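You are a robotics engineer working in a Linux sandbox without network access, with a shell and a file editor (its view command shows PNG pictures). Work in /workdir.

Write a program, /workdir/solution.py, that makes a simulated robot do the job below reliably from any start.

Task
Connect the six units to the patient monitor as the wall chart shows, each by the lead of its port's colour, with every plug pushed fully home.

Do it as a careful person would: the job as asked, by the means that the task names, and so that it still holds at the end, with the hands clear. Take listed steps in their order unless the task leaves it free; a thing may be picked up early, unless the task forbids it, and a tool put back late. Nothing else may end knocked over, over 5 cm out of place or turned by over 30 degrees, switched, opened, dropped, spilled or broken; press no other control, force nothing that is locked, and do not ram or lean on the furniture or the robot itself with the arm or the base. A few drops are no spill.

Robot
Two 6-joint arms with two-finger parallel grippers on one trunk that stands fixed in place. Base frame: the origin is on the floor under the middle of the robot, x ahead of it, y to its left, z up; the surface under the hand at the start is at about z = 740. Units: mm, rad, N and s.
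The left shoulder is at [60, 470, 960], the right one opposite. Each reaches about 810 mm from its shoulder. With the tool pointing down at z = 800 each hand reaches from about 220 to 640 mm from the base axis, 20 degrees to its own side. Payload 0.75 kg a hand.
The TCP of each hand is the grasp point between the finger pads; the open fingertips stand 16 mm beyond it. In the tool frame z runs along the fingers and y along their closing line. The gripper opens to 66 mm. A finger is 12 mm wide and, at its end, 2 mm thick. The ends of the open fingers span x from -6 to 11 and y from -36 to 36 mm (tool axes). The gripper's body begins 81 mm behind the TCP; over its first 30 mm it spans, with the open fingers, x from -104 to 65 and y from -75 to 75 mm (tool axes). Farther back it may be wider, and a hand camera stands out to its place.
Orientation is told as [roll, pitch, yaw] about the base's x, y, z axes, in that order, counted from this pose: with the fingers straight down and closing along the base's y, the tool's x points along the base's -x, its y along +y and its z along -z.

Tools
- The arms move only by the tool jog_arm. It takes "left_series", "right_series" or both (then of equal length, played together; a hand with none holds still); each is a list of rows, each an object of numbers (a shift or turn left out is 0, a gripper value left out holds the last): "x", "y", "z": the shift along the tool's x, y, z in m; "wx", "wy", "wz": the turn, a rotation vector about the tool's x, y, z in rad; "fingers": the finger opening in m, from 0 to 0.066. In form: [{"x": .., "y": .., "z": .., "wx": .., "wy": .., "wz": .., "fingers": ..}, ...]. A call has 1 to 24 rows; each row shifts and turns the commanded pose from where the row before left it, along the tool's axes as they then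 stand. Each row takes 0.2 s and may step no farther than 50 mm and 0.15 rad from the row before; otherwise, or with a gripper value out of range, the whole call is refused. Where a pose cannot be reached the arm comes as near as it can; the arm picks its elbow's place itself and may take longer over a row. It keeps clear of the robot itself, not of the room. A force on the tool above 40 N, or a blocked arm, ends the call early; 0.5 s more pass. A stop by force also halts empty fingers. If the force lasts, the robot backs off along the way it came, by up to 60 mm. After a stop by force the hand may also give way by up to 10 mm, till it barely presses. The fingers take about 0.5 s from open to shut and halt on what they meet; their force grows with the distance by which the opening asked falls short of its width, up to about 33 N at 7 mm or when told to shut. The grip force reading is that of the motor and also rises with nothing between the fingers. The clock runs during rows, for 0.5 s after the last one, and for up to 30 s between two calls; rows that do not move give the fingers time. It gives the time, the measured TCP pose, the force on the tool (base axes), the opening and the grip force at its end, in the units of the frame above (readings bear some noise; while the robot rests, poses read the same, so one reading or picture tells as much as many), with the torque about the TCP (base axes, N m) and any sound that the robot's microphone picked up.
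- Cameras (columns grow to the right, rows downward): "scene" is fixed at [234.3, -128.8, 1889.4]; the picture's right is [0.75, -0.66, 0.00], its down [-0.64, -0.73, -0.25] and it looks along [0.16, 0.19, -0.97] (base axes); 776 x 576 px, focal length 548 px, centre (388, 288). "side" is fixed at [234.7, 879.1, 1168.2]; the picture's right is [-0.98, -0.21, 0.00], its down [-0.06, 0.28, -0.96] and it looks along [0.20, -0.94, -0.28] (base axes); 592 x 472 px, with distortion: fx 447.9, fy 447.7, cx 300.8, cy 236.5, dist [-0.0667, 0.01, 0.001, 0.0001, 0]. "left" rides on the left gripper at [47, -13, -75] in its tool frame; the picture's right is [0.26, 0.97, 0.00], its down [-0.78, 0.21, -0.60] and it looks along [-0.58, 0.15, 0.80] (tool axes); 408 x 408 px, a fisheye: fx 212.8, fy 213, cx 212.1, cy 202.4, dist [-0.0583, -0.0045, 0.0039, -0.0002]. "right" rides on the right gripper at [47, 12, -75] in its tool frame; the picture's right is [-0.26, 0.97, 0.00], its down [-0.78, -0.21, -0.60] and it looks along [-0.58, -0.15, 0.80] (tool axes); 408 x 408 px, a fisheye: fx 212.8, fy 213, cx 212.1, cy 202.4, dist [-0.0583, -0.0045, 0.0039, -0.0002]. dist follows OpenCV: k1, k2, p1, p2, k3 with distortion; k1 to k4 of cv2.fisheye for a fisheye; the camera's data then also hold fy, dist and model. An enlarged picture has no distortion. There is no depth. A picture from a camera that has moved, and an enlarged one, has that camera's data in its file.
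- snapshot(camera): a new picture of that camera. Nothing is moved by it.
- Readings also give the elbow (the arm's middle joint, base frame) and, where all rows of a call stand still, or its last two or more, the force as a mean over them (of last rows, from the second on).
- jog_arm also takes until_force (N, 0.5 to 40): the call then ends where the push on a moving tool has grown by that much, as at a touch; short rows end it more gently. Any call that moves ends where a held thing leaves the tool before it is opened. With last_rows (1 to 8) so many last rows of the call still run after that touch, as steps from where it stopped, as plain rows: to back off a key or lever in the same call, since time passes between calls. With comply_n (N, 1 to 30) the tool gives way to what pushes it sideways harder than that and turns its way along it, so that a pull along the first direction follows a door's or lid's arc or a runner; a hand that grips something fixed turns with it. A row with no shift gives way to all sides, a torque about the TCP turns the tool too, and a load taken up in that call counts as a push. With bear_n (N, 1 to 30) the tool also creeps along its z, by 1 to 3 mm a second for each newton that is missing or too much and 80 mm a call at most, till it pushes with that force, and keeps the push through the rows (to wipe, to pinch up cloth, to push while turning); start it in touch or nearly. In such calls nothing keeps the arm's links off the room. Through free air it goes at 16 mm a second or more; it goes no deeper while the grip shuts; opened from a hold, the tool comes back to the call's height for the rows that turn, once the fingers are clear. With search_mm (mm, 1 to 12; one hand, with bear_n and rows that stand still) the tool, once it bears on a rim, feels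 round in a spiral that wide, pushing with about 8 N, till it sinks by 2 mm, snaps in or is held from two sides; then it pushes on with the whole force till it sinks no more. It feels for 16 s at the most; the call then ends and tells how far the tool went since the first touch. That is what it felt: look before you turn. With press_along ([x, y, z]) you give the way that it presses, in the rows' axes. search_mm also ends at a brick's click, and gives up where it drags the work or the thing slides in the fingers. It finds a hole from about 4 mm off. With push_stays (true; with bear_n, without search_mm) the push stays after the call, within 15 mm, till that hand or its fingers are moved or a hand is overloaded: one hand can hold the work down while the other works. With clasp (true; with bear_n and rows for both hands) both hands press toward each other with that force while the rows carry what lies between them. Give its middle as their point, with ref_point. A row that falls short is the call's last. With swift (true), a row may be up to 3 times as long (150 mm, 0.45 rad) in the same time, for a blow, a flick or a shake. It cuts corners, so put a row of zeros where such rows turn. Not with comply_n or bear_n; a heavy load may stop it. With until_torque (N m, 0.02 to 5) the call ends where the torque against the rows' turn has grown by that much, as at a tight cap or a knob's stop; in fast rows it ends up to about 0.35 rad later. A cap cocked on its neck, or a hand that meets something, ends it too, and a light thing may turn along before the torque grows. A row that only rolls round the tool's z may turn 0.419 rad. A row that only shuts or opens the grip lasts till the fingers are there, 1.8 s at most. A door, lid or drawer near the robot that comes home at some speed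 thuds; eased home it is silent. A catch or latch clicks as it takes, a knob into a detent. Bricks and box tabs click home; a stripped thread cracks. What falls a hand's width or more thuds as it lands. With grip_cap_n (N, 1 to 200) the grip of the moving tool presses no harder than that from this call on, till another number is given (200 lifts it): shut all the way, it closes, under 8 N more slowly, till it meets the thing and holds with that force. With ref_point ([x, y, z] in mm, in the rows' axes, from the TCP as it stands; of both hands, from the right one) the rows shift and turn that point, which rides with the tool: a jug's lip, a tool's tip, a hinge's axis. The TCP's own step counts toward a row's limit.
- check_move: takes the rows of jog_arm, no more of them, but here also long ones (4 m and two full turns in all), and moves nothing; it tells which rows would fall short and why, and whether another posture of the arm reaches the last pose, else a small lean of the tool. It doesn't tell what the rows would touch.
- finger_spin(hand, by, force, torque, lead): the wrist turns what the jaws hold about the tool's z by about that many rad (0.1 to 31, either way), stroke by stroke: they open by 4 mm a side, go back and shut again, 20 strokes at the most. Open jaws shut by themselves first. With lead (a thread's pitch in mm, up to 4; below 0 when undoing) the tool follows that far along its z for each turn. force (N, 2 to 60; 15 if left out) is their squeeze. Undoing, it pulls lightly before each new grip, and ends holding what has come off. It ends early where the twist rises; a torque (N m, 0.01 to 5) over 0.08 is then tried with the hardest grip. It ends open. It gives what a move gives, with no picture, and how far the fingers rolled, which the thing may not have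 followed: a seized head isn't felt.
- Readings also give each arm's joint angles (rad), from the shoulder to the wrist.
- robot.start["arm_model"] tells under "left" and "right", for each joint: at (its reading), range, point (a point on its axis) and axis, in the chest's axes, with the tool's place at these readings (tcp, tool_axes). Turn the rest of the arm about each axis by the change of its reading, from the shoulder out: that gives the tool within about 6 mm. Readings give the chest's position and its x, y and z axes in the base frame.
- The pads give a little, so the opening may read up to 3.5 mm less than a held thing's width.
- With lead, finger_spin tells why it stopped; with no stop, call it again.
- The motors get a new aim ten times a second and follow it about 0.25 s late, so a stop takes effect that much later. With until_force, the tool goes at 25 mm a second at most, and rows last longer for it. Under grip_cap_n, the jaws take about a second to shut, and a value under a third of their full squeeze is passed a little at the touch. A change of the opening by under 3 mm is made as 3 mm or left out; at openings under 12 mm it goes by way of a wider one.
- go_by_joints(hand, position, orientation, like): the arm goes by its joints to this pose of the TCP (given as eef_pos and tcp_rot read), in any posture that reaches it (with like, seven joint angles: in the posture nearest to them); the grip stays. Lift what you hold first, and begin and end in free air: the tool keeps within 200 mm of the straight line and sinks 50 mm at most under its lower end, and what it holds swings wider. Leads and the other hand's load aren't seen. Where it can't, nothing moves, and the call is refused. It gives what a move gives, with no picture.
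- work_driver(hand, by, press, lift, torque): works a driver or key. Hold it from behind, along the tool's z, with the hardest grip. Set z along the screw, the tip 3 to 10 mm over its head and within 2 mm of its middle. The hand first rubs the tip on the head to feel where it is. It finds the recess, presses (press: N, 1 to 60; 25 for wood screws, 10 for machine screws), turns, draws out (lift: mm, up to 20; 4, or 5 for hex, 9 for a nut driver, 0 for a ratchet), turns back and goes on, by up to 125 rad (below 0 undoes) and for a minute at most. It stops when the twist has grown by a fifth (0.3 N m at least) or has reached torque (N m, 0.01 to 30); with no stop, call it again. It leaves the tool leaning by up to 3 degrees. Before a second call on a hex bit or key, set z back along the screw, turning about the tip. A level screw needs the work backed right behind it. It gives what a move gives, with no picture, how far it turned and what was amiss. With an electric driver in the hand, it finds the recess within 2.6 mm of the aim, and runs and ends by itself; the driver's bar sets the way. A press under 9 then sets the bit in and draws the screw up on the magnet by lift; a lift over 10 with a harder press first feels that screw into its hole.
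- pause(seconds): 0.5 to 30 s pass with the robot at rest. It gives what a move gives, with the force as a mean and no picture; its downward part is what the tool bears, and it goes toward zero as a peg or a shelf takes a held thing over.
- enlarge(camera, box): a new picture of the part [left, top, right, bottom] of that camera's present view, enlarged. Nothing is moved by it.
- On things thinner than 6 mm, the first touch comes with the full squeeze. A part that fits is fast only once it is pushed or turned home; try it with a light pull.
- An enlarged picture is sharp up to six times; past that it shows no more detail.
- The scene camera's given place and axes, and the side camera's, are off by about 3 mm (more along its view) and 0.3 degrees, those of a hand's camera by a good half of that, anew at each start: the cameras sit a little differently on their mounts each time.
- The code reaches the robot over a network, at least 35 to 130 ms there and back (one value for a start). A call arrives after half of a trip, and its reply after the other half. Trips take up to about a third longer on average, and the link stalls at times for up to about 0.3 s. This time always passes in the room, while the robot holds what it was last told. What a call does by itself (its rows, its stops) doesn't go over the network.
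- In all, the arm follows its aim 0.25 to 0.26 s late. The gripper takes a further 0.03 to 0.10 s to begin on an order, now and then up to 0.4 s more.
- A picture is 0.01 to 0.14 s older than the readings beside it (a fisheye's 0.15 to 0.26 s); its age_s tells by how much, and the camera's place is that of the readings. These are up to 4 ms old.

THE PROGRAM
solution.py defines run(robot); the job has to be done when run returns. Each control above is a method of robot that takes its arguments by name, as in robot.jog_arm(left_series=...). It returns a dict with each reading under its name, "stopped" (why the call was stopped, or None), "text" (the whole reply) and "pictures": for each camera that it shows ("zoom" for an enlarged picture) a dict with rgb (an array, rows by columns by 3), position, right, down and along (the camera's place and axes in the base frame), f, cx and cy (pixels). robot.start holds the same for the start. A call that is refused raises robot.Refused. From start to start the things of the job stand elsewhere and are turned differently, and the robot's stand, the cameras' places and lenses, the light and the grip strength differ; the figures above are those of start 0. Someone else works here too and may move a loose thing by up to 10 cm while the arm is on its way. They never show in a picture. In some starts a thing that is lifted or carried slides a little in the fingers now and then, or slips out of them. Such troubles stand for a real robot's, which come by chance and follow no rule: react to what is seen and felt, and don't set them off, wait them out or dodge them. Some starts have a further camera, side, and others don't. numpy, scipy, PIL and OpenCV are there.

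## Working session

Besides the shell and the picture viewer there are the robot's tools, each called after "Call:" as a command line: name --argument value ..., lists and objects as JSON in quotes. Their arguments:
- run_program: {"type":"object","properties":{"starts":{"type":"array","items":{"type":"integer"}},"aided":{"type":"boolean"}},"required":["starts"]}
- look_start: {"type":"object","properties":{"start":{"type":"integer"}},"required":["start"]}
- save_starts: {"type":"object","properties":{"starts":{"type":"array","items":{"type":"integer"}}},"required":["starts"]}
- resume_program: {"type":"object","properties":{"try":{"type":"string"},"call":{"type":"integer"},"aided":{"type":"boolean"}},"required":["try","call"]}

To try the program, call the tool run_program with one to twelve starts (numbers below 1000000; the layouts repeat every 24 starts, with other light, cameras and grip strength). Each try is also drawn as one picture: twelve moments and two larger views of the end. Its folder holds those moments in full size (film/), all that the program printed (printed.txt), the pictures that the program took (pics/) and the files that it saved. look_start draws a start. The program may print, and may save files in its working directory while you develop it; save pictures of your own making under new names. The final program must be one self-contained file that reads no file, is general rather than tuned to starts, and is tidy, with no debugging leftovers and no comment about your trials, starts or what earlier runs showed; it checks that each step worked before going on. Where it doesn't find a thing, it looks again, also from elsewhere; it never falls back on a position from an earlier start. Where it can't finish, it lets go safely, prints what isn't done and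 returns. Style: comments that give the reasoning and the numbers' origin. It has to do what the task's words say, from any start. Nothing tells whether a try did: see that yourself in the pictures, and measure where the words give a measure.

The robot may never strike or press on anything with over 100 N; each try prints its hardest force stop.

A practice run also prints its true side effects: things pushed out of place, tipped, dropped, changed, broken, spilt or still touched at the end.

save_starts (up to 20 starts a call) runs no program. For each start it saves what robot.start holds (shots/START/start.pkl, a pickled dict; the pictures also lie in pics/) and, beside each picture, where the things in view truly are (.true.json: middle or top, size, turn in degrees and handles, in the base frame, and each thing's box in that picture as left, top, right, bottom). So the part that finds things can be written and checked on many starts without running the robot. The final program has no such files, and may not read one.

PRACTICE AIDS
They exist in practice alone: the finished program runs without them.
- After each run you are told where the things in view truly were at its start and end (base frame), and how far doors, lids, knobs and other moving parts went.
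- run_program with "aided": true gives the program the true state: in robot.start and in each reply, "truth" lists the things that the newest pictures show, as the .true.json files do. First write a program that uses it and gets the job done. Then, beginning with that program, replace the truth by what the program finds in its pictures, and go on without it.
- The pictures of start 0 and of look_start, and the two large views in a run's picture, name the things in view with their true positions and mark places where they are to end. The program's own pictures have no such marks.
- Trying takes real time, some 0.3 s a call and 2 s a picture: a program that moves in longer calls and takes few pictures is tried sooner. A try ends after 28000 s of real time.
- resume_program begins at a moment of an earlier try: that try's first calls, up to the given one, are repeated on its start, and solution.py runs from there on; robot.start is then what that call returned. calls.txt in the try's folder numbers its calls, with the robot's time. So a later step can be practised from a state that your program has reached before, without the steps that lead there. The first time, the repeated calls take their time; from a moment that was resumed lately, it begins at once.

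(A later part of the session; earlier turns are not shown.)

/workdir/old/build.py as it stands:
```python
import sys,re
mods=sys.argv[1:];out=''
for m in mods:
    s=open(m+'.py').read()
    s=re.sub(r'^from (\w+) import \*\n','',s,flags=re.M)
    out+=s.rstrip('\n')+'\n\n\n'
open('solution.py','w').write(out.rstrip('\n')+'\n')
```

Call:
resume_program --try "016_start0" --call 88

```text
start 0: the program ran to its end; ended at 217 s after 37 calls; force stops 0; side effects: pm blue lead a is still touched; picture: runs/018_start0/film.png
truly, at the start (base frame, mm): red lead middle [367.0, 210.0, 743.0]; red plug middle [372.0, 341.0, 747.0], turned -7.0 degrees; red plug middle [417.0, 335.0, 747.0], turned -7.0 degrees; blue lead middle [457.0, 209.0, 744.0]; blue plug middle [462.0, 339.0, 747.0], turned -21.0 degrees; blue plug middle [505.0, 323.0, 747.0], turned -21.0 degrees; yellow lead middle [385.0, 20.0, 743.0]; yellow plug middle [348.0, 116.0, 747.0], turned 8.0 degrees; yellow plug middle [394.0, 123.0, 747.0], turned 8.0 degrees; orange lead middle [486.0, 119.0, 743.0]; orange plug middle [439.0, 27.0, 747.0], turned 166.0 degrees; orange plug middle [483.0, 16.0, 747.0], turned 166.0 degrees; green lead middle [263.0, -135.0, 743.0]; green plug middle [282.0, -263.0, 747.0], turned -161.0 degrees; green plug middle [325.0, -248.0, 747.0], turned -161.0 degrees; black lead middle [415.0, -226.0, 743.0]
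truly, at the end (base frame, mm): red lead middle [367.0, 210.0, 743.0]; red plug middle [372.0, 341.0, 747.0], turned -7.0 degrees; red plug middle [417.0, 335.0, 747.0], turned -7.0 degrees; blue lead middle [445.0, 101.0, 755.0]; blue plug middle [529.0, 55.0, 780.0], turned -99.0 degrees; blue plug middle [469.0, 257.0, 747.0], turned -21.0 degrees; yellow lead middle [385.0, 20.0, 743.0]; yellow plug middle [348.0, 116.0, 747.0], turned 8.0 degrees; yellow plug middle [394.0, 123.0, 747.0], turned 8.0 degrees; orange lead middle [488.0, 112.0, 743.0]; orange plug middle [458.0, 12.0, 747.0], turned 172.0 degrees; orange plug middle [483.0, 16.0, 747.0], turned 165.0 degrees; green lead middle [263.0, -135.0, 743.0]; green plug middle [282.0, -263.0, 747.0], turned -161.0 degrees; green plug middle [325.0, -248.0, 747.0], turned -161.0 degrees; black lead middle [415.0, -226.0, 743.0]
calls 37 real 69 s, in calls 69 s
```

```bash
cd /workdir && cat runs/018_start0/out.txt
```

```text
 [533.86  36.23 821.71] [520.9, 43.6, 794.8] F [-16.75  14.36   1.99] M [-0.01, 0.24, 0.01]
 [533.56  36.23 821.71] [520.9, 43.6, 794.8] F [-16.45  14.     2.06] M [0.0, 0.25, 0.04]
 [533.26  36.23 821.71] [520.9, 43.6, 794.8] F [-12.87  10.15   0.52] M [0.04, 0.25, -0.02]
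 [532.96  36.23 821.71] [520.9, 43.6, 794.8] F [-12.79   9.88   0.16] M [-0.03, 0.22, 0.02]
 [532.66  36.23 821.71] [520.8, 43.6, 794.7] F [-9.62  5.87 -1.02] M [0.16, 0.29, 0.25]
 [532.36  36.23 821.71] [520.8, 43.6, 794.7] F [-8.96  5.13 -1.22] M [0.16, 0.23, 0.22]
 [532.06  36.23 821.71] [520.8, 43.6, 794.8] F [-8.54  4.93 -1.71] M [0.14, 0.25, 0.21]
 [531.76  36.23 821.71] [520.8, 43.5, 794.7] F [-9.68  6.32 -1.25] M [0.12, 0.23, 0.15]
 [531.46  36.23 821.71] [520.8, 43.5, 794.7] F [-8.91  6.27 -1.37] M [0.07, 0.23, 0.09]
 [531.16  36.23 821.71] [520.7, 43.5, 794.7] F [-5.77  1.73 -2.09] M [0.24, 0.22, 0.29]
 [530.86  36.23 821.71] [520.7, 43.5, 794.7] F [-5.85  1.55 -2.3 ] M [0.23, 0.22, 0.29]
 [530.56  36.23 821.71] [520.7, 43.5, 794.7] F [-5.4   1.46 -2.48] M [0.22, 0.18, 0.26]
 [530.26  36.23 821.71] [520.7, 43.5, 794.7] F [-5.81  1.8  -2.41] M [0.22, 0.21, 0.29]
 [529.96  36.23 821.71] [520.7, 43.5, 794.7] F [-6.64  2.89 -2.  ] M [0.19, 0.23, 0.2]
 [529.66  36.23 821.71] [520.7, 43.5, 794.7] F [-6.35  3.22 -2.18] M [0.16, 0.23, 0.24]
 [529.36  36.23 821.71] [520.7, 43.5, 794.5] F [-4.88  0.95 -2.04] M [0.22, 0.22, 0.26]
 [529.06  36.23 821.71] [520.7, 43.5, 794.5] F [-4.18  0.06 -2.01] M [0.2, 0.12, 0.29]
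 [528.76  36.23 821.71] [520.7, 43.5, 794.5] F [-3.84  0.34 -1.96] M [0.18, 0.22, 0.25]
 [528.46  36.23 821.71] [520.7, 43.5, 794.5] F [-4.14  1.47 -2.71] M [0.08, 0.11, 0.14]
 [528.16  36.23 821.71] [520.7, 43.5, 794.5] F [-3.69  1.2  -2.43] M [0.07, 0.1, 0.08]
 [527.86  36.23 821.71] [520.6, 43.5, 794.4] F [-0.9  -2.86 -3.11] M [0.17, 0.13, 0.32]
 [527.56  36.23 821.71] [520.6, 43.5, 794.4] F [-0.79 -3.03 -3.56] M [0.17, 0.09, 0.28]
 [527.26  36.23 821.71] [520.6, 43.5, 794.4] F [-1.87 -1.65 -2.35] M [0.14, 0.11, 0.18]
z
 [527.26  36.23 821.41] [520.6, 43.5, 794.4] F [-1.82 -1.21 -2.82] M [0.11, 0.11, 0.21]
 [527.26  36.23 821.11] [520.6, 43.5, 794.4] F [-1.53 -1.51 -3.04] M [0.14, 0.16, 0.23]
 [527.26  36.23 820.81] [520.6, 43.5, 794.4] F [-1.53 -1.49 -3.  ] M [0.13, 0.12, 0.23]
 [527.26  36.23 820.51] [520.6, 43.5, 794.4] F [-1.81 -0.89 -2.55] M [0.23, 0.16, 0.27]
 [527.26  36.23 820.21] [520.6, 43.5, 794.4] F [-1.94 -0.71 -2.42] M [0.17, 0.13, 0.22]
 [527.26  36.23 819.91] [520.6, 43.5, 794.4] F [-2.2  -0.76 -2.84] M [0.21, 0.17, 0.24]
 [527.26  36.23 819.61] [520.6, 43.5, 794.4] F [-1.96 -0.72 -2.91] M [0.18, 0.1, 0.24]
 [527.26  36.23 819.31] [520.6, 43.5, 794.3] F [-3.04  0.14 -2.39] M [0.2, 0.14, 0.26]
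 [527.26  36.23 819.01] [520.6, 43.5, 794.3] F [-2.76 -0.17 -2.16] M [0.22, 0.16, 0.27]
 [527.26  36.23 818.71] [520.6, 43.5, 794.3] F [-2.81 -0.19 -1.63] M [0.18, 0.11, 0.28]
 [527.26  36.23 818.41] [520.6, 43.5, 794.3] F [-3.53  0.99 -1.55] M [0.14, 0.11, 0.22]
 [527.26  36.23 818.11] [520.6, 43.5, 794.3] F [-3.9   1.23 -1.3 ] M [0.19, 0.14, 0.26]
 [527.26  36.23 817.81] [520.6, 43.5, 794.3] F [-4.04  1.34 -1.02] M [0.21, 0.15, 0.23]
 [527.26  36.23 817.51] [520.6, 43.5, 794.3] F [-4.13  1.24 -1.11] M [0.23, 0.08, 0.22]
```

```bash
cd /workdir && wc -l src/*.py exp/*.py && cat build.py
```

```text
  168 src/m1_geom.py
  356 src/m2_vision.py
  160 src/m3_arm.py
  141 src/m4_room.py
  123 src/m5_scene.py
   54 src/m6_job.py
   28 exp/common.py
   21 exp/e4.py
    8 exp/e5.py
   11 exp/e6.py
   38 exp/log.py
 1108 total
"""python3 build.py            -> final solution.py
   python3 build.py EXP        -> src + exp/log.py + exp/EXP.py (EXP defines main(robot))"""
import sys,re,glob
files=sorted(glob.glob('src/m*.py'))
if len(sys.argv)>1: files+=['exp/log.py']+['exp/%s.py'%e for e in sys.argv[1:]]
out=''
for f in files:
    s=open(f).read()
    s=re.sub(r'^from (\w+) import \*\n+','',s,flags=re.M)
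    if len(sys.argv)==1: s=re.sub(r'^.*# DEV\n','',s,flags=re.M)
    out+=s.rstrip('\n')+'\n\n\n'
open('solution.py','w').write(out.rstrip('\n')+'\n')
compile(out,'solution.py','exec')
print(len(out.split('\n')),'lines')
```

```bash
cd /workdir && cat src/m1_geom.py src/m2_vision.py
```

```text
import itertools

import cv2
import numpy as np
from scipy.spatial import ConvexHull
from scipy.spatial.transform import Rotation

# ---------------------------------------------------------------- the things
# Sizes are in mm, measured in calibrated pictures. A device's frame lies on its face at the middle of its
# port (of the row of ports, for the monitor), x into the device, z up. A plug's frame lies in the middle of
# its body, x towards the tip.
TABLE = 740.
PORT_HEIGHT = 40.
PLATE = (30., 26.)                  # the coloured plate round each port
ROW = {'yellow': 90., 'red': 54., 'blue': 18., 'green': -18., 'black': -54., 'orange': -90.}  # plates on the monitor
COLOURS = tuple(ROW)
BODY = np.array([14., 9., 7.])      # half sizes of a plug's body
RELIEF = 12.                        # the cone between body and cable
TIP = {'yellow': 30., 'red': 9., 'blue': 9., 'green': 13., 'black': 9.5, 'orange': 30.}


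# ---------------------------------------------------------------- poses
def frame(R=np.eye(3), t=(0, 0, 0)):
    T = np.eye(4)
    T[:3, :3], T[:3, 3] = R, t
    return T


def turn(v):
    return cv2.Rodrigues(np.array(v, float))[0]


def turn_of(R):
    return Rotation.from_matrix(R).as_rotvec()


def inv(T):
    return frame(T[:3, :3].T, -T[:3, :3].T @ T[:3, 3])


def apply(T, P):
    return np.asarray(P, float) @ T[:3, :3].T + T[:3, 3]


def norm(v):
    return np.linalg.norm(v, axis=-1)


def unit(v):
    return v / (norm(v)[..., None] + 1e-12)


def wrap(a):
    return (a + np.pi) % (2 * np.pi) - np.pi


def nudge(T, d):
    """T shifted by d[:3] and turned by d[3:], in its own axes."""
    return T @ frame(turn(d[3:]), d[:3])


def offset(A, B):
    """The nudge that takes A to B."""
    D = inv(A) @ B
    return np.r_[D[:3, 3], turn_of(D[:3, :3])]


def adjoint(T):
    """Rewrites a small nudge of the frame T as one of the frame that T is given in."""
    R = T[:3, :3]
    return np.block([[R, np.cross(T[:3, 3], R.T).T], [np.zeros((3, 3)), R]])


def between(A, B, s):
    return nudge(A, s * offset(A, B))


def shifted(T, d):
    return frame(T[:3, :3], T[:3, 3] + d)


def along(T, x, y=0., z=0.):
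    return T @ frame(t=[x, y, z])


def upright(p, yaw):
    return frame(turn([0, 0, yaw]), p)


def yaw_of(T):
    return np.arctan2(T[1, 0], T[0, 0])


def spread(*sigma):
    return np.diag(np.square(sigma))


# ---------------------------------------------------------------- the arms' geometry
# Link lengths, joint senses and ranges are those of robot.start["arm_model"].
DOWN = np.diag([-1., 1., -1.])
SHOULDER = {'left': np.array([60., 470., 960.]), 'right': np.array([60., -470., 960.])}
SENSE = {'left': np.array([-1., 1., 1., -1., 1., -1.]), 'right': np.ones(6)}
UPPER, FORE, HAND = np.array([59.55, 0., 300.]), 300., 199.75
LOW = np.array([-3.05, -1.81, .04, -3.05, -1.83, -3.05])
HIGH = np.array([3.05, 1.22, 3.10, 3.05, 2.19, 3.05])


def about(axis, angle):
    """Turns about a coordinate axis, for an array of angles."""
    i, j = (axis + 1) % 3, (axis + 2) % 3
    R = np.zeros(np.shape(angle) + (3, 3))
    R[..., axis, axis] = 1
    R[..., i, i] = R[..., j, j] = np.cos(angle)
    R[..., j, i] = np.sin(angle)
    R[..., i, j] = -R[..., j, i]
    return R


def links(hand, q):
    """For joint angles q[..., 6]: a point on each joint's axis, these axes, the tool's axes and the TCP."""
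    upper = about(2, q[..., 0]) @ about(1, q[..., 1])
    fore = upper @ about(1, q[..., 2]) @ about(2, q[..., 3])
    R = fore @ about(1, q[..., 4]) @ about(2, q[..., 5])
    elbow = SHOULDER[hand] + upper @ UPPER
    wrist = elbow + FORE * fore[..., 2]
    zero = 0 * elbow
    points = np.stack([zero + SHOULDER[hand]] * 2 + [elbow] + [wrist] * 3, -2)
    axes = np.stack([zero + [0, 0, 1], upper[..., 1], upper[..., 1], fore[..., 2], fore[..., 1], R[..., 2]], -2)
    return points, axes, R, wrist + HAND * R[..., 2]


def forward(hand, q):
    return frame(*links(hand, q)[2:])


def jacobian(hand, q):
    """The tool's nudge for each radian of each joint."""
    points, axes, R, tcp = links(hand, q)
    return np.vstack([R.T @ np.cross(axes, tcp - points).T, R.T @ axes.T])


def postures(hand, T):
    """The two elbow-up postures (wrist bent either way) that put the tool at T."""
    w = T[:3, 3] - HAND * T[:3, 2] - SHOULDER[hand]
    upper, lean = norm(UPPER), np.arctan2(UPPER[0], UPPER[2])
    c = (w @ w - upper ** 2 - FORE ** 2) / (2 * upper * FORE)
    if abs(c) > .995:
        return []
    bend, waist = np.arccos(c), np.arctan2(w[1], w[0])
    shoulder = np.arctan2(np.hypot(w[0], w[1]), w[2]) - np.arctan2(FORE * np.sin(bend), upper + FORE * c) - lean
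    M = (about(2, waist) @ about(1, shoulder + bend + lean)).T @ T[:3, :3]
    wrist = np.arccos(np.clip(M[2, 2], -1, 1))
    return [np.array([waist, shoulder, bend + lean, np.arctan2(s * M[1, 2], s * M[0, 2]), s * wrist,
                      np.arctan2(s * M[2, 1], -s * M[2, 0])]) for s in (1, -1)]


def nearest(hand, T, q):
    return min((q + wrap(s - q) for s in postures(hand, T)), key=lambda s: np.abs(s - q).sum(), default=None)


def weight_torque(hand, q):
    """N m that gravity puts on each joint, from rough masses (kg) of upper arm, forearm and hand."""
    points, axes, R, tcp = links(hand, q)
    torque = np.zeros(6)
    for mass, place, joints in ((.8, .3 * points[1] + .7 * points[2], 2), (.75, .47 * points[2] + .53 * points[3], 3),
                                (1., tcp - 110 * R[:, 2] - 10 * R[:, 0], 6)):
        torque[:joints] += (np.cross(place - points, [0, 0, -9.81e-3 * mass]) * axes).sum(1)[:joints]
    return torque
from m1_geom import *

# ---------------------------------------------------------------- pictures
# A finger as two convex pieces in the tool frame, y counted outward from its pad.
FINGER = (np.array([[0, 0, 15], [10, 0, 15.5], [0, 2, 15], [10, 2, 15.5], [-21, 6, -54], [20, 5.5, -37],
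                    [23, 20, -38], [-15, 20, -54], [20, 7, -60]]),
          np.array([[x, y, z] for y in (6.5, 34)
                    for x, z in ((20, -37), (28, -43), (32, -54), (28, -81), (-20, -81), (-20, -56))]))
FINGER_PLANES = [ConvexHull(piece).equations for piece in FINGER]
# Hue of each lead in degrees, and how far light and camera may shift it.
HUE = {'red': (4, 11), 'orange': (24, 10), 'yellow': (49, 12), 'green': (130, 35), 'blue': (218, 22)}


def camera_pose(picture):
    axes = np.c_[picture['right'], picture['down'], picture['along']]
    return frame(Rotation.from_matrix(axes).as_matrix(), picture['position'])


class View:
    """A hand camera's picture, placed by the arm's joints and calibration rather than by the given pose."""

    def __init__(self, picture, arm):
        self.arm, self.readings, self.opening = arm, arm.readings.copy(), arm.opening
        self.rgb = picture['rgb'].astype(np.float32)
        self.size = np.array(self.rgb.shape[1::-1])
        self.f = np.array([picture['f'], picture.get('fy', picture['f'])])
        self.c = np.array([picture['cx'], picture['cy']])
        self.k = picture['dist'] if picture.get('model') == 'fisheye' else None
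        self.masks = {}
        self.place()

    def place(self):
        self.tool = forward(self.arm.hand, self.readings + self.arm.offsets)
        self.pose = self.tool @ self.arm.mount
        self.eye = self.pose[:3, 3]

    def bend(self, angle):
        return np.polyval([*self.k[::-1], 1], np.minimum(angle, 1.4) ** 2)

    def project(self, P):
        X = (P - self.eye) @ self.pose[:3, :3]
        if self.k is None:
            return X[..., :2] / np.maximum(X[..., 2:], 1e-3) * self.f + self.c
        angle = np.arctan2(norm(X[..., :2]), X[..., 2])
        return unit(X[..., :2]) * (angle * self.bend(angle))[..., None] * self.f + self.c

    def rays(self, uv):
        m = (uv - self.c) / self.f
        z = np.ones_like(m[..., :1])
        if self.k is not None:
            angle = radius = norm(m)[..., None]
            for _ in range(6):
                angle = radius / self.bend(angle)
            m, z = unit(m) * np.sin(angle), np.cos(angle)
        return unit(np.concatenate([m, z], -1)) @ self.pose[:3, :3].T

    def on_level(self, uv, z):
        d = self.rays(uv)
        return self.eye + d * (z - self.eye[2]) / np.minimum(d[..., 2:], -1e-3)

    def inside(self, uv, margin=0):
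        """Within the picture and within the lens's circle, which ends 1 rad off the axis."""
        radius = norm((uv - self.c) / self.f)
        return ((uv >= margin) & (uv <= self.size - 1 - margin)).all(-1) & (radius < (1.5 if self.k is None else .93))

    def behind_fingers(self, uv, margin=2.5):
        d = self.rays(uv) @ self.tool[:3, :3]
        hit = np.zeros(d.shape[:-1], bool)
        for side, planes in itertools.product((-1, 1), FINGER_PLANES):
            eye = self.arm.mount[:3, 3] * [1, side, 1] - [0, self.opening / 2, 0]
            rate = (d * [1, side, 1]) @ planes[:, :3].T
            t = (margin - planes[:, :3] @ eye - planes[:, 3]) / np.where(np.abs(rate) < 1e-9, 1e-9, rate)
            hit |= np.where(rate < 0, t, 0).max(-1) < np.where(rate > 0, t, 1e9).min(-1)
        return hit

    def sample(self, uv, image):
        flat = np.clip(uv, -9, 9999).astype(np.float32).reshape(-1, uv.shape[-2], 2)
        values = np.concatenate([cv2.remap(image, part, None, cv2.INTER_LINEAR, borderMode=cv2.BORDER_REPLICATE)
                                 for part in np.array_split(flat, len(flat) // 30000 + 1)])
        return values.reshape(uv.shape[:-1] + image.shape[2:])

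    def mask(self, colour):
        """How much each pixel looks like the colour, 0 to 1."""
        if colour not in self.masks:
            self.masks[colour] = likeness(self.rgb, colour)
        return self.masks[colour]


def ramp(x, low, high):
    return np.clip((x - low) / (high - low), 0, 1)


def likeness(rgb, colour):
    hsv = cv2.cvtColor(np.ascontiguousarray(rgb, np.float32).reshape(-1, 1, 3), cv2.COLOR_RGB2HSV).reshape(rgb.shape)
    hue, width = HUE[colour]
    off = np.abs((hsv[..., 0] - hue + 180) % 360 - 180) / width
    saturation = hsv[..., 1] * hsv[..., 2] / (hsv[..., 2] + 12)  # grain makes dark pixels look saturated
    least = .38 if colour in ('orange', 'yellow') else .25       # the table is a pale tint of these two
    return ramp(off, 1.3, .7) * ramp(saturation, least, least + .18)


def pale(rgb):
    return ramp(np.ptp(rgb, axis=-1) / (rgb.max(-1) + 10), .35, .25)


def darker(a, b):
    return ramp(np.log((b.mean(-1) + 8) / (a.mean(-1) + 8)), 0, .45)


def dark_edge(inner, outer):
    return darker(inner, outer) * pale(outer)


def plate_edge(colour):
    if colour == 'black':  # the blue and the green plate are dark too
        return lambda inner, outer: dark_edge(inner, outer) * (1 - likeness(inner, 'blue') - likeness(inner, 'green'))
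    return lambda inner, outer: (ramp(likeness(inner, colour) - likeness(outer, colour), 0, 1) * pale(outer)
                                 * (outer.mean(-1) > inner.min(-1)))


def plug_edge(colour):
    if colour == 'black':
        return lambda inner, outer: darker(inner, outer) * pale(inner) * (inner.mean(-1) < 110)
    return lambda inner, outer: ramp(likeness(inner, colour) - likeness(outer, colour), 0, 1)


# ---------------------------------------------------------------- outlines
# An outline is an array of edge points, each with its place, its direction and the way out of the thing.
def stretch(a, b, out, n):
    a, b = np.array(a, float), np.array(b, float)
    s = (np.arange(n)[:, None] + .5) / n
    return np.hstack([a + s * (b - a), np.tile(unit(b - a), (n, 1)), np.tile(out, (n, 1))])


def rectangle(y, z, width, height, corner, n=16):
    a, b = width / 2, height / 2
    return np.vstack([stretch([0, y - a + corner, z + s * b], [0, y + a - corner, z + s * b], [0, 0, s], n)
                      for s in (-1, 1)] +
                     [stretch([0, y + s * a, z - b + corner], [0, y + s * a, z + b - corner], [0, s, 0], n)
                      for s in (-1, 1)])


def crosses_box(eye, P, centre, half):
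    """How far along the sight lines from eye (0) through P (1) they enter a box; inf where they miss it."""
    d = P - eye
    d = np.where(np.abs(d) < 1e-9, 1e-9, d)
    a, b = (np.subtract(centre, half) - eye) / d, (np.add(centre, half) - eye) / d
    enter, leave = np.minimum(a, b).max(-1), np.maximum(a, b).min(-1)
    return np.where((enter < leave) & (leave > 0), enter, np.inf)


def body_outline(eye, rounding=2., step=.8):
    """The silhouette of a plug's body. Its glossy faces mirror the background where they are seen at under
    9 degrees, so edges of such faces are left out."""
    parts, inner, e = [], BODY - rounding, np.eye(3)
    for i, sj, sk, side in itertools.product(range(3), (-1, 1), (-1, 1), (-1, 1)):
        j, k = (i + 1) % 3, (i + 2) % 3
        middle = sj * inner[j] * e[j] + sk * inner[k] * e[k]
        v = (eye - middle) * (1 - e[i])
        c = min(rounding / norm(v), 1)
        n = c * unit(v) + side * np.sqrt(1 - c * c) * np.cross(e[i], unit(v))
        facing = max(sj * (eye - middle)[j], sk * (eye - middle)[k]) - rounding
        if n[j] * sj > 0 and n[k] * sk > 0 and facing > np.sin(np.radians(9)) * norm(eye - middle):
            parts.append(stretch(middle + rounding * n - inner[i] * e[i], middle + rounding * n + inner[i] * e[i],
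                                 n, int(2 * inner[i] / step)))
    return np.vstack(parts + [np.zeros((0, 9))])


def relief_outline(eye, wide=4.5, narrow=2.8):
    v = eye * [0, 1, 1]
    c = (wide + (wide - narrow) / RELIEF * (eye[0] + BODY[0])) / norm(v)
    if abs(c) >= 1:
        return np.zeros((0, 9))
    normals = [c * unit(v) + s * np.sqrt(1 - c * c) * np.cross([1, 0, 0], unit(v)) for s in (-1, 1)]
    return np.vstack([stretch(wide * n - [BODY[0], 0, 0], narrow * n - [BODY[0] + RELIEF, 0, 0], n, 14)
                      for n in normals])


def plug_model(colour):
    def parts(eye):
        body, relief = body_outline(eye), relief_outline(eye)
        body = body[crosses_box(eye, body[:, :3], [-22, 0, 0], [8, 3.8, 3.8]) == np.inf]
        relief = relief[crosses_box(eye, relief[:, :3], [0, 0, 0], BODY + .3) == np.inf]
        return [(np.vstack([body, relief]), plug_edge(colour))]
    return parts


def device_model(name):
    """A unit shows its plate; the monitor six plates with round corners, and its screen above them."""
    if name == 'monitor':
        parts = [(rectangle(y, 0, *PLATE, 4.5), plate_edge(colour)) for colour, y in ROW.items()]
        parts.append((rectangle(0, 104.2, 216, 111.8, 6, 30), dark_edge))
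    else:
        parts = [(rectangle(0, 0, *PLATE, 1.5, 24), plate_edge(name))]
    return lambda eye: parts


def find_edges(view, T, outline, score, reach):
    """Looks up to reach pixels across an outline for the best edge; gives it to a fraction of a pixel."""
    P = apply(T, outline[:, :3])
    uv = view.project(P)
    tangent = unit(view.project(P + .1 * outline[:, 3:6] @ T[:3, :3].T) - uv)
    normal = tangent[:, ::-1] * [1, -1]
    normal *= np.sign(((view.project(P + .1 * outline[:, 6:] @ T[:3, :3].T) - uv) * normal).sum(1))[:, None]
    gap = 3  # pixels from an edge to where its blur has ended
    s = np.arange(-reach - gap, reach + gap + 1)
    at = uv[:, None] + s[:, None] * normal[:, None]
    rgb = sum(view.sample(at + k * tangent[:, None], view.rgb) for k in (-1.5, 0, 1.5)) / 3
    inner, outer = rgb[:, :-2 * gap], rgb[:, 2 * gap:]
    good = score(inner, outer) * view.inside(at[:, gap:-gap], gap)
    steep = norm(rgb[:, gap + 1:1 - gap] - rgb[:, gap - 1:-gap - 1]) / (norm(outer - inner) + 5)
    best = (good * np.minimum(steep, 1) * np.exp(-.5 * (s[gap:-gap] / reach) ** 2)).argmax(1)
    i = np.arange(len(outline))
    window = rgb[i[:, None], best[:, None] + np.arange(2 * gap + 1)]
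    contrast = window[:, :1] - window[:, -1:]
    covered = ((window - window[:, -1:]) * contrast).sum(-1) / ((contrast ** 2).sum(-1) + 1e-6)
    where = s[best] + np.clip(covered, -.2, 1.2).sum(1) - .5
    return uv + where[:, None] * normal, normal, (good[i, best] > .3) & (steep[i, best] > .25)


class Fit:
    """A thing's pose from its edges in one view, starting from the belief (T, cov).

    info and pull hold what the picture alone says: the cost of a nudge d is d.info.d / 2 - pull.d.
    share is the part of the edge points in sight that were found where the pose puts them.
    """

    def __init__(self, view, T, cov, model, hidden=None):
        self.view, self.pose, self.hits, self.share = view, T, 0, 0.
        self.info, self.pull = np.zeros((6, 6)), np.zeros(6)
        prior, reach, rounds = np.linalg.inv(cov), None, 0
        while rounds < 2:
            parts = [part for part in model(apply(inv(self.pose), view.eye)) if len(part[0])]
            if not parts:
                return
            P = np.vstack([outline[:, :3] for outline, _ in parts])
            uv = view.project(apply(self.pose, P))
            seen = view.inside(uv, 3) & ~view.behind_fingers(uv)
            if hidden:
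                seen &= ~hidden(view, apply(self.pose, P))
            if seen.sum() < 8:
                return
            if reach is None:
                J = self.slopes(P[seen])[1]
                reach = np.clip(2 * np.median(np.sqrt(np.einsum('nai,ij,naj->n', J, cov, J))), 3, 45)
            found = [find_edges(view, self.pose, outline, score, round(reach)) for outline, score in parts]
            edges, normals, good = (np.concatenate(column) for column in zip(*found))
            good &= seen
            scale = max(.6, reach / 5)
            for _ in range(4):
                at, J = self.slopes(P[good])
                miss, J = ((at - edges[good]) * normals[good]).sum(1), np.einsum('na,nai->ni', normals[good], J)
                weights = .36 / (scale ** 2 + miss ** 2)  # a point counts as good to a pixel; far ones fade out
                self.info, self.pull = J.T * weights @ J, -J.T * weights @ miss
                step = np.linalg.solve(self.info + prior, self.pull - prior @ offset(T, self.pose))
                self.pose, self.pull = nudge(self.pose, step), self.pull - self.info @ step
            rounds += reach <= 3
            reach = max(3, .6 * reach)
        self.hits = int((np.abs(miss) < max(1., .25 * view.f[0] / norm(view.eye - T[:3, 3]))).sum())
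        self.share = self.hits / seen.sum()
        self.debug = (P, edges, normals, good, seen)  # DEV

    def slopes(self, P):
        at = [self.view.project(apply(nudge(self.pose, d), P)) for d in np.vstack([np.zeros(6), 1e-4 * np.eye(6)])]
        return at[0], np.stack([(a - at[0]) / 1e-4 for a in at[1:]], -1)

    def evidence(self):
        """info and pull, weakened by what the calibration leaves open of the camera's own place."""
        blur = np.linalg.inv(np.eye(6) + self.info @ camera_doubt(self.view, self.pose))
        return blur @ self.info, blur @ self.pull


def camera_doubt(view, T):
    """The calibrated tool pose is good to 0.5 mm and 0.12 degrees: the same doubt for a thing at T."""
    A = adjoint(inv(T) @ view.tool)
    return A @ spread(.5, .5, .5, .002, .002, .002) @ A.T


def find_row(view, height):
    """The monitor's rough pose from the row of plates, even where the camera is degrees off; or None."""
    spots = {}
    for colour in HUE:
        mask = (view.mask(colour) > .5).astype(np.uint8)
        outlines = cv2.findContours(mask, cv2.RETR_EXTERNAL, cv2.CHAIN_APPROX_SIMPLE)[0]
        cv2.drawContours(mask, [o for o in outlines if cv2.contourArea(o) > .6 * cv2.contourArea(cv2.convexHull(o))],
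                         -1, 1, -1)
        count, _, stats, centres = cv2.connectedComponentsWithStats(cv2.erode(mask, np.ones((4, 4))))
        if count > 1:
            spots[colour] = view.on_level(centres[1:][np.argsort(-stats[1:, 4])[:12]], height)
    best, pose = 3., None  # four plates in line are needed
    for a, b in itertools.combinations(spots, 2):
        for p, q in itertools.product(spots[a], spots[b]):
            step = (p - q) / (ROW[a] - ROW[b])
            scale = norm(step)
            if .6 < scale < 1.6 and step[1] > .6 * scale:
                centre = p - ROW[a] * step
                score = sum(max(0, 1 - (norm(spots[c] - centre - ROW[c] * step).min() / (10 * scale)) ** 2)
                            for c in spots)
                if score > best:
                    best, pose = score, upright(view.eye + (centre - view.eye) / scale, np.arctan2(-step[0], step[1]))
    return pose


def find_plate(view, monitor, colour):
    """A unit's rough pose: the place beside the monitor, at the ports' height, that looks most like its plate."""
    places = np.stack(np.meshgrid(np.arange(-90, 91, 3.), np.r_[-620:-140:3., 140:620:3.], [0]), -1).reshape(-1, 3)
    uv = view.project(apply(monitor, places))
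    places = places[view.inside(uv, 10) & ~view.behind_fingers(uv, 0)]
    if not len(places):
        return None
    outline = rectangle(0, 0, *PLATE, 1.5, 3)
    inner, outer = (view.sample(view.project(apply(monitor, places[:, None] + outline[:, :3] + step * outline[:, 6:])),
                                view.rgb) for step in (-4, 4))
    score = plate_edge(colour)(inner, outer).mean(1)
    return along(monitor, *places[score.argmax()]) if score.max() > .4 else None


def plug_template(heading):
    """In a plan of 1.5 mm cells: a plug's colour fills body and cone, and lacks round them, most of all at the tip."""
    x, y = np.meshgrid(*[1.5 * np.arange(-21, 22)] * 2)
    x, y = x * np.cos(heading) + y * np.sin(heading), np.abs(y * np.cos(heading) - x * np.sin(heading))
    zones = (((np.abs(x) < 13) & (y < 8), .8), ((x > -28) & (x < -17) & (y < 2.5), .2),
             ((x > 20) & (x < 28) & (y < 9), -.25), ((x > -29) & (x < -20) & (y > 9) & (y < 14), -.2),
             ((np.abs(x) < 13) & (y > 15) & (y < 20), -.55))
    return sum(weight * zone / zone.sum() for zone, weight in zones).astype(np.float32)


HEADINGS = np.radians(np.arange(0, 360, 10))
PLUG_TEMPLATES = [plug_template(heading) for heading in HEADINGS]


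def find_plugs(view, colour, level, hidden):
    """Rough poses of plugs that lie with their middle at the given level, likeliest first."""
    middle = view.on_level(view.size / 2, level)
    half = min(norm(middle - view.eye) * view.size[0] / view.f[0] * .75, 330)
    cells = np.arange(-half, half, 1.5)
    P = np.stack([*np.meshgrid(middle[0] + cells, middle[1] + cells), np.full((len(cells),) * 2, level)], -1)
    uv = view.project(P)
    rgb, seen = view.sample(uv, view.rgb), view.inside(uv)
    seen[seen] = ~view.behind_fingers(uv[seen], 1) & ~hidden(view, P[seen])
    if colour == 'black':
        # Dark and colourless against the brightest surface within 45 mm, which is the table.
        table = cv2.dilate(cv2.erode(rgb.max(-1), np.ones((11, 11))), np.ones((71, 71))) + 5
        mask = ramp(rgb.max(-1) / table, .6, .42) * ramp(np.ptp(rgb, axis=-1) / table, .16, .1)
    else:
        mask = likeness(rgb, colour)
    # Shadows and the floor are dark as well, so a black plug must be seen to have the table all round it.
    scores = np.array([cv2.filter2D(np.float32(mask * seen), -1, template) for template in PLUG_TEMPLATES])
    if colour == 'black':
        scores += [cv2.filter2D(np.float32(~seen), -1, np.minimum(template, 0)) for template in PLUG_TEMPLATES]
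    best, guesses = scores.max(0), []
    while best.max() > .55 and len(guesses) < 5:
        i, j = np.unravel_index(best.argmax(), best.shape)
        guesses.append(upright(P[i, j], HEADINGS[scores[:, i, j].argmax()]))
        best[norm(P - apply(guesses[-1], [-8, 0, 0])) < 24] = 0
    return guesses
```

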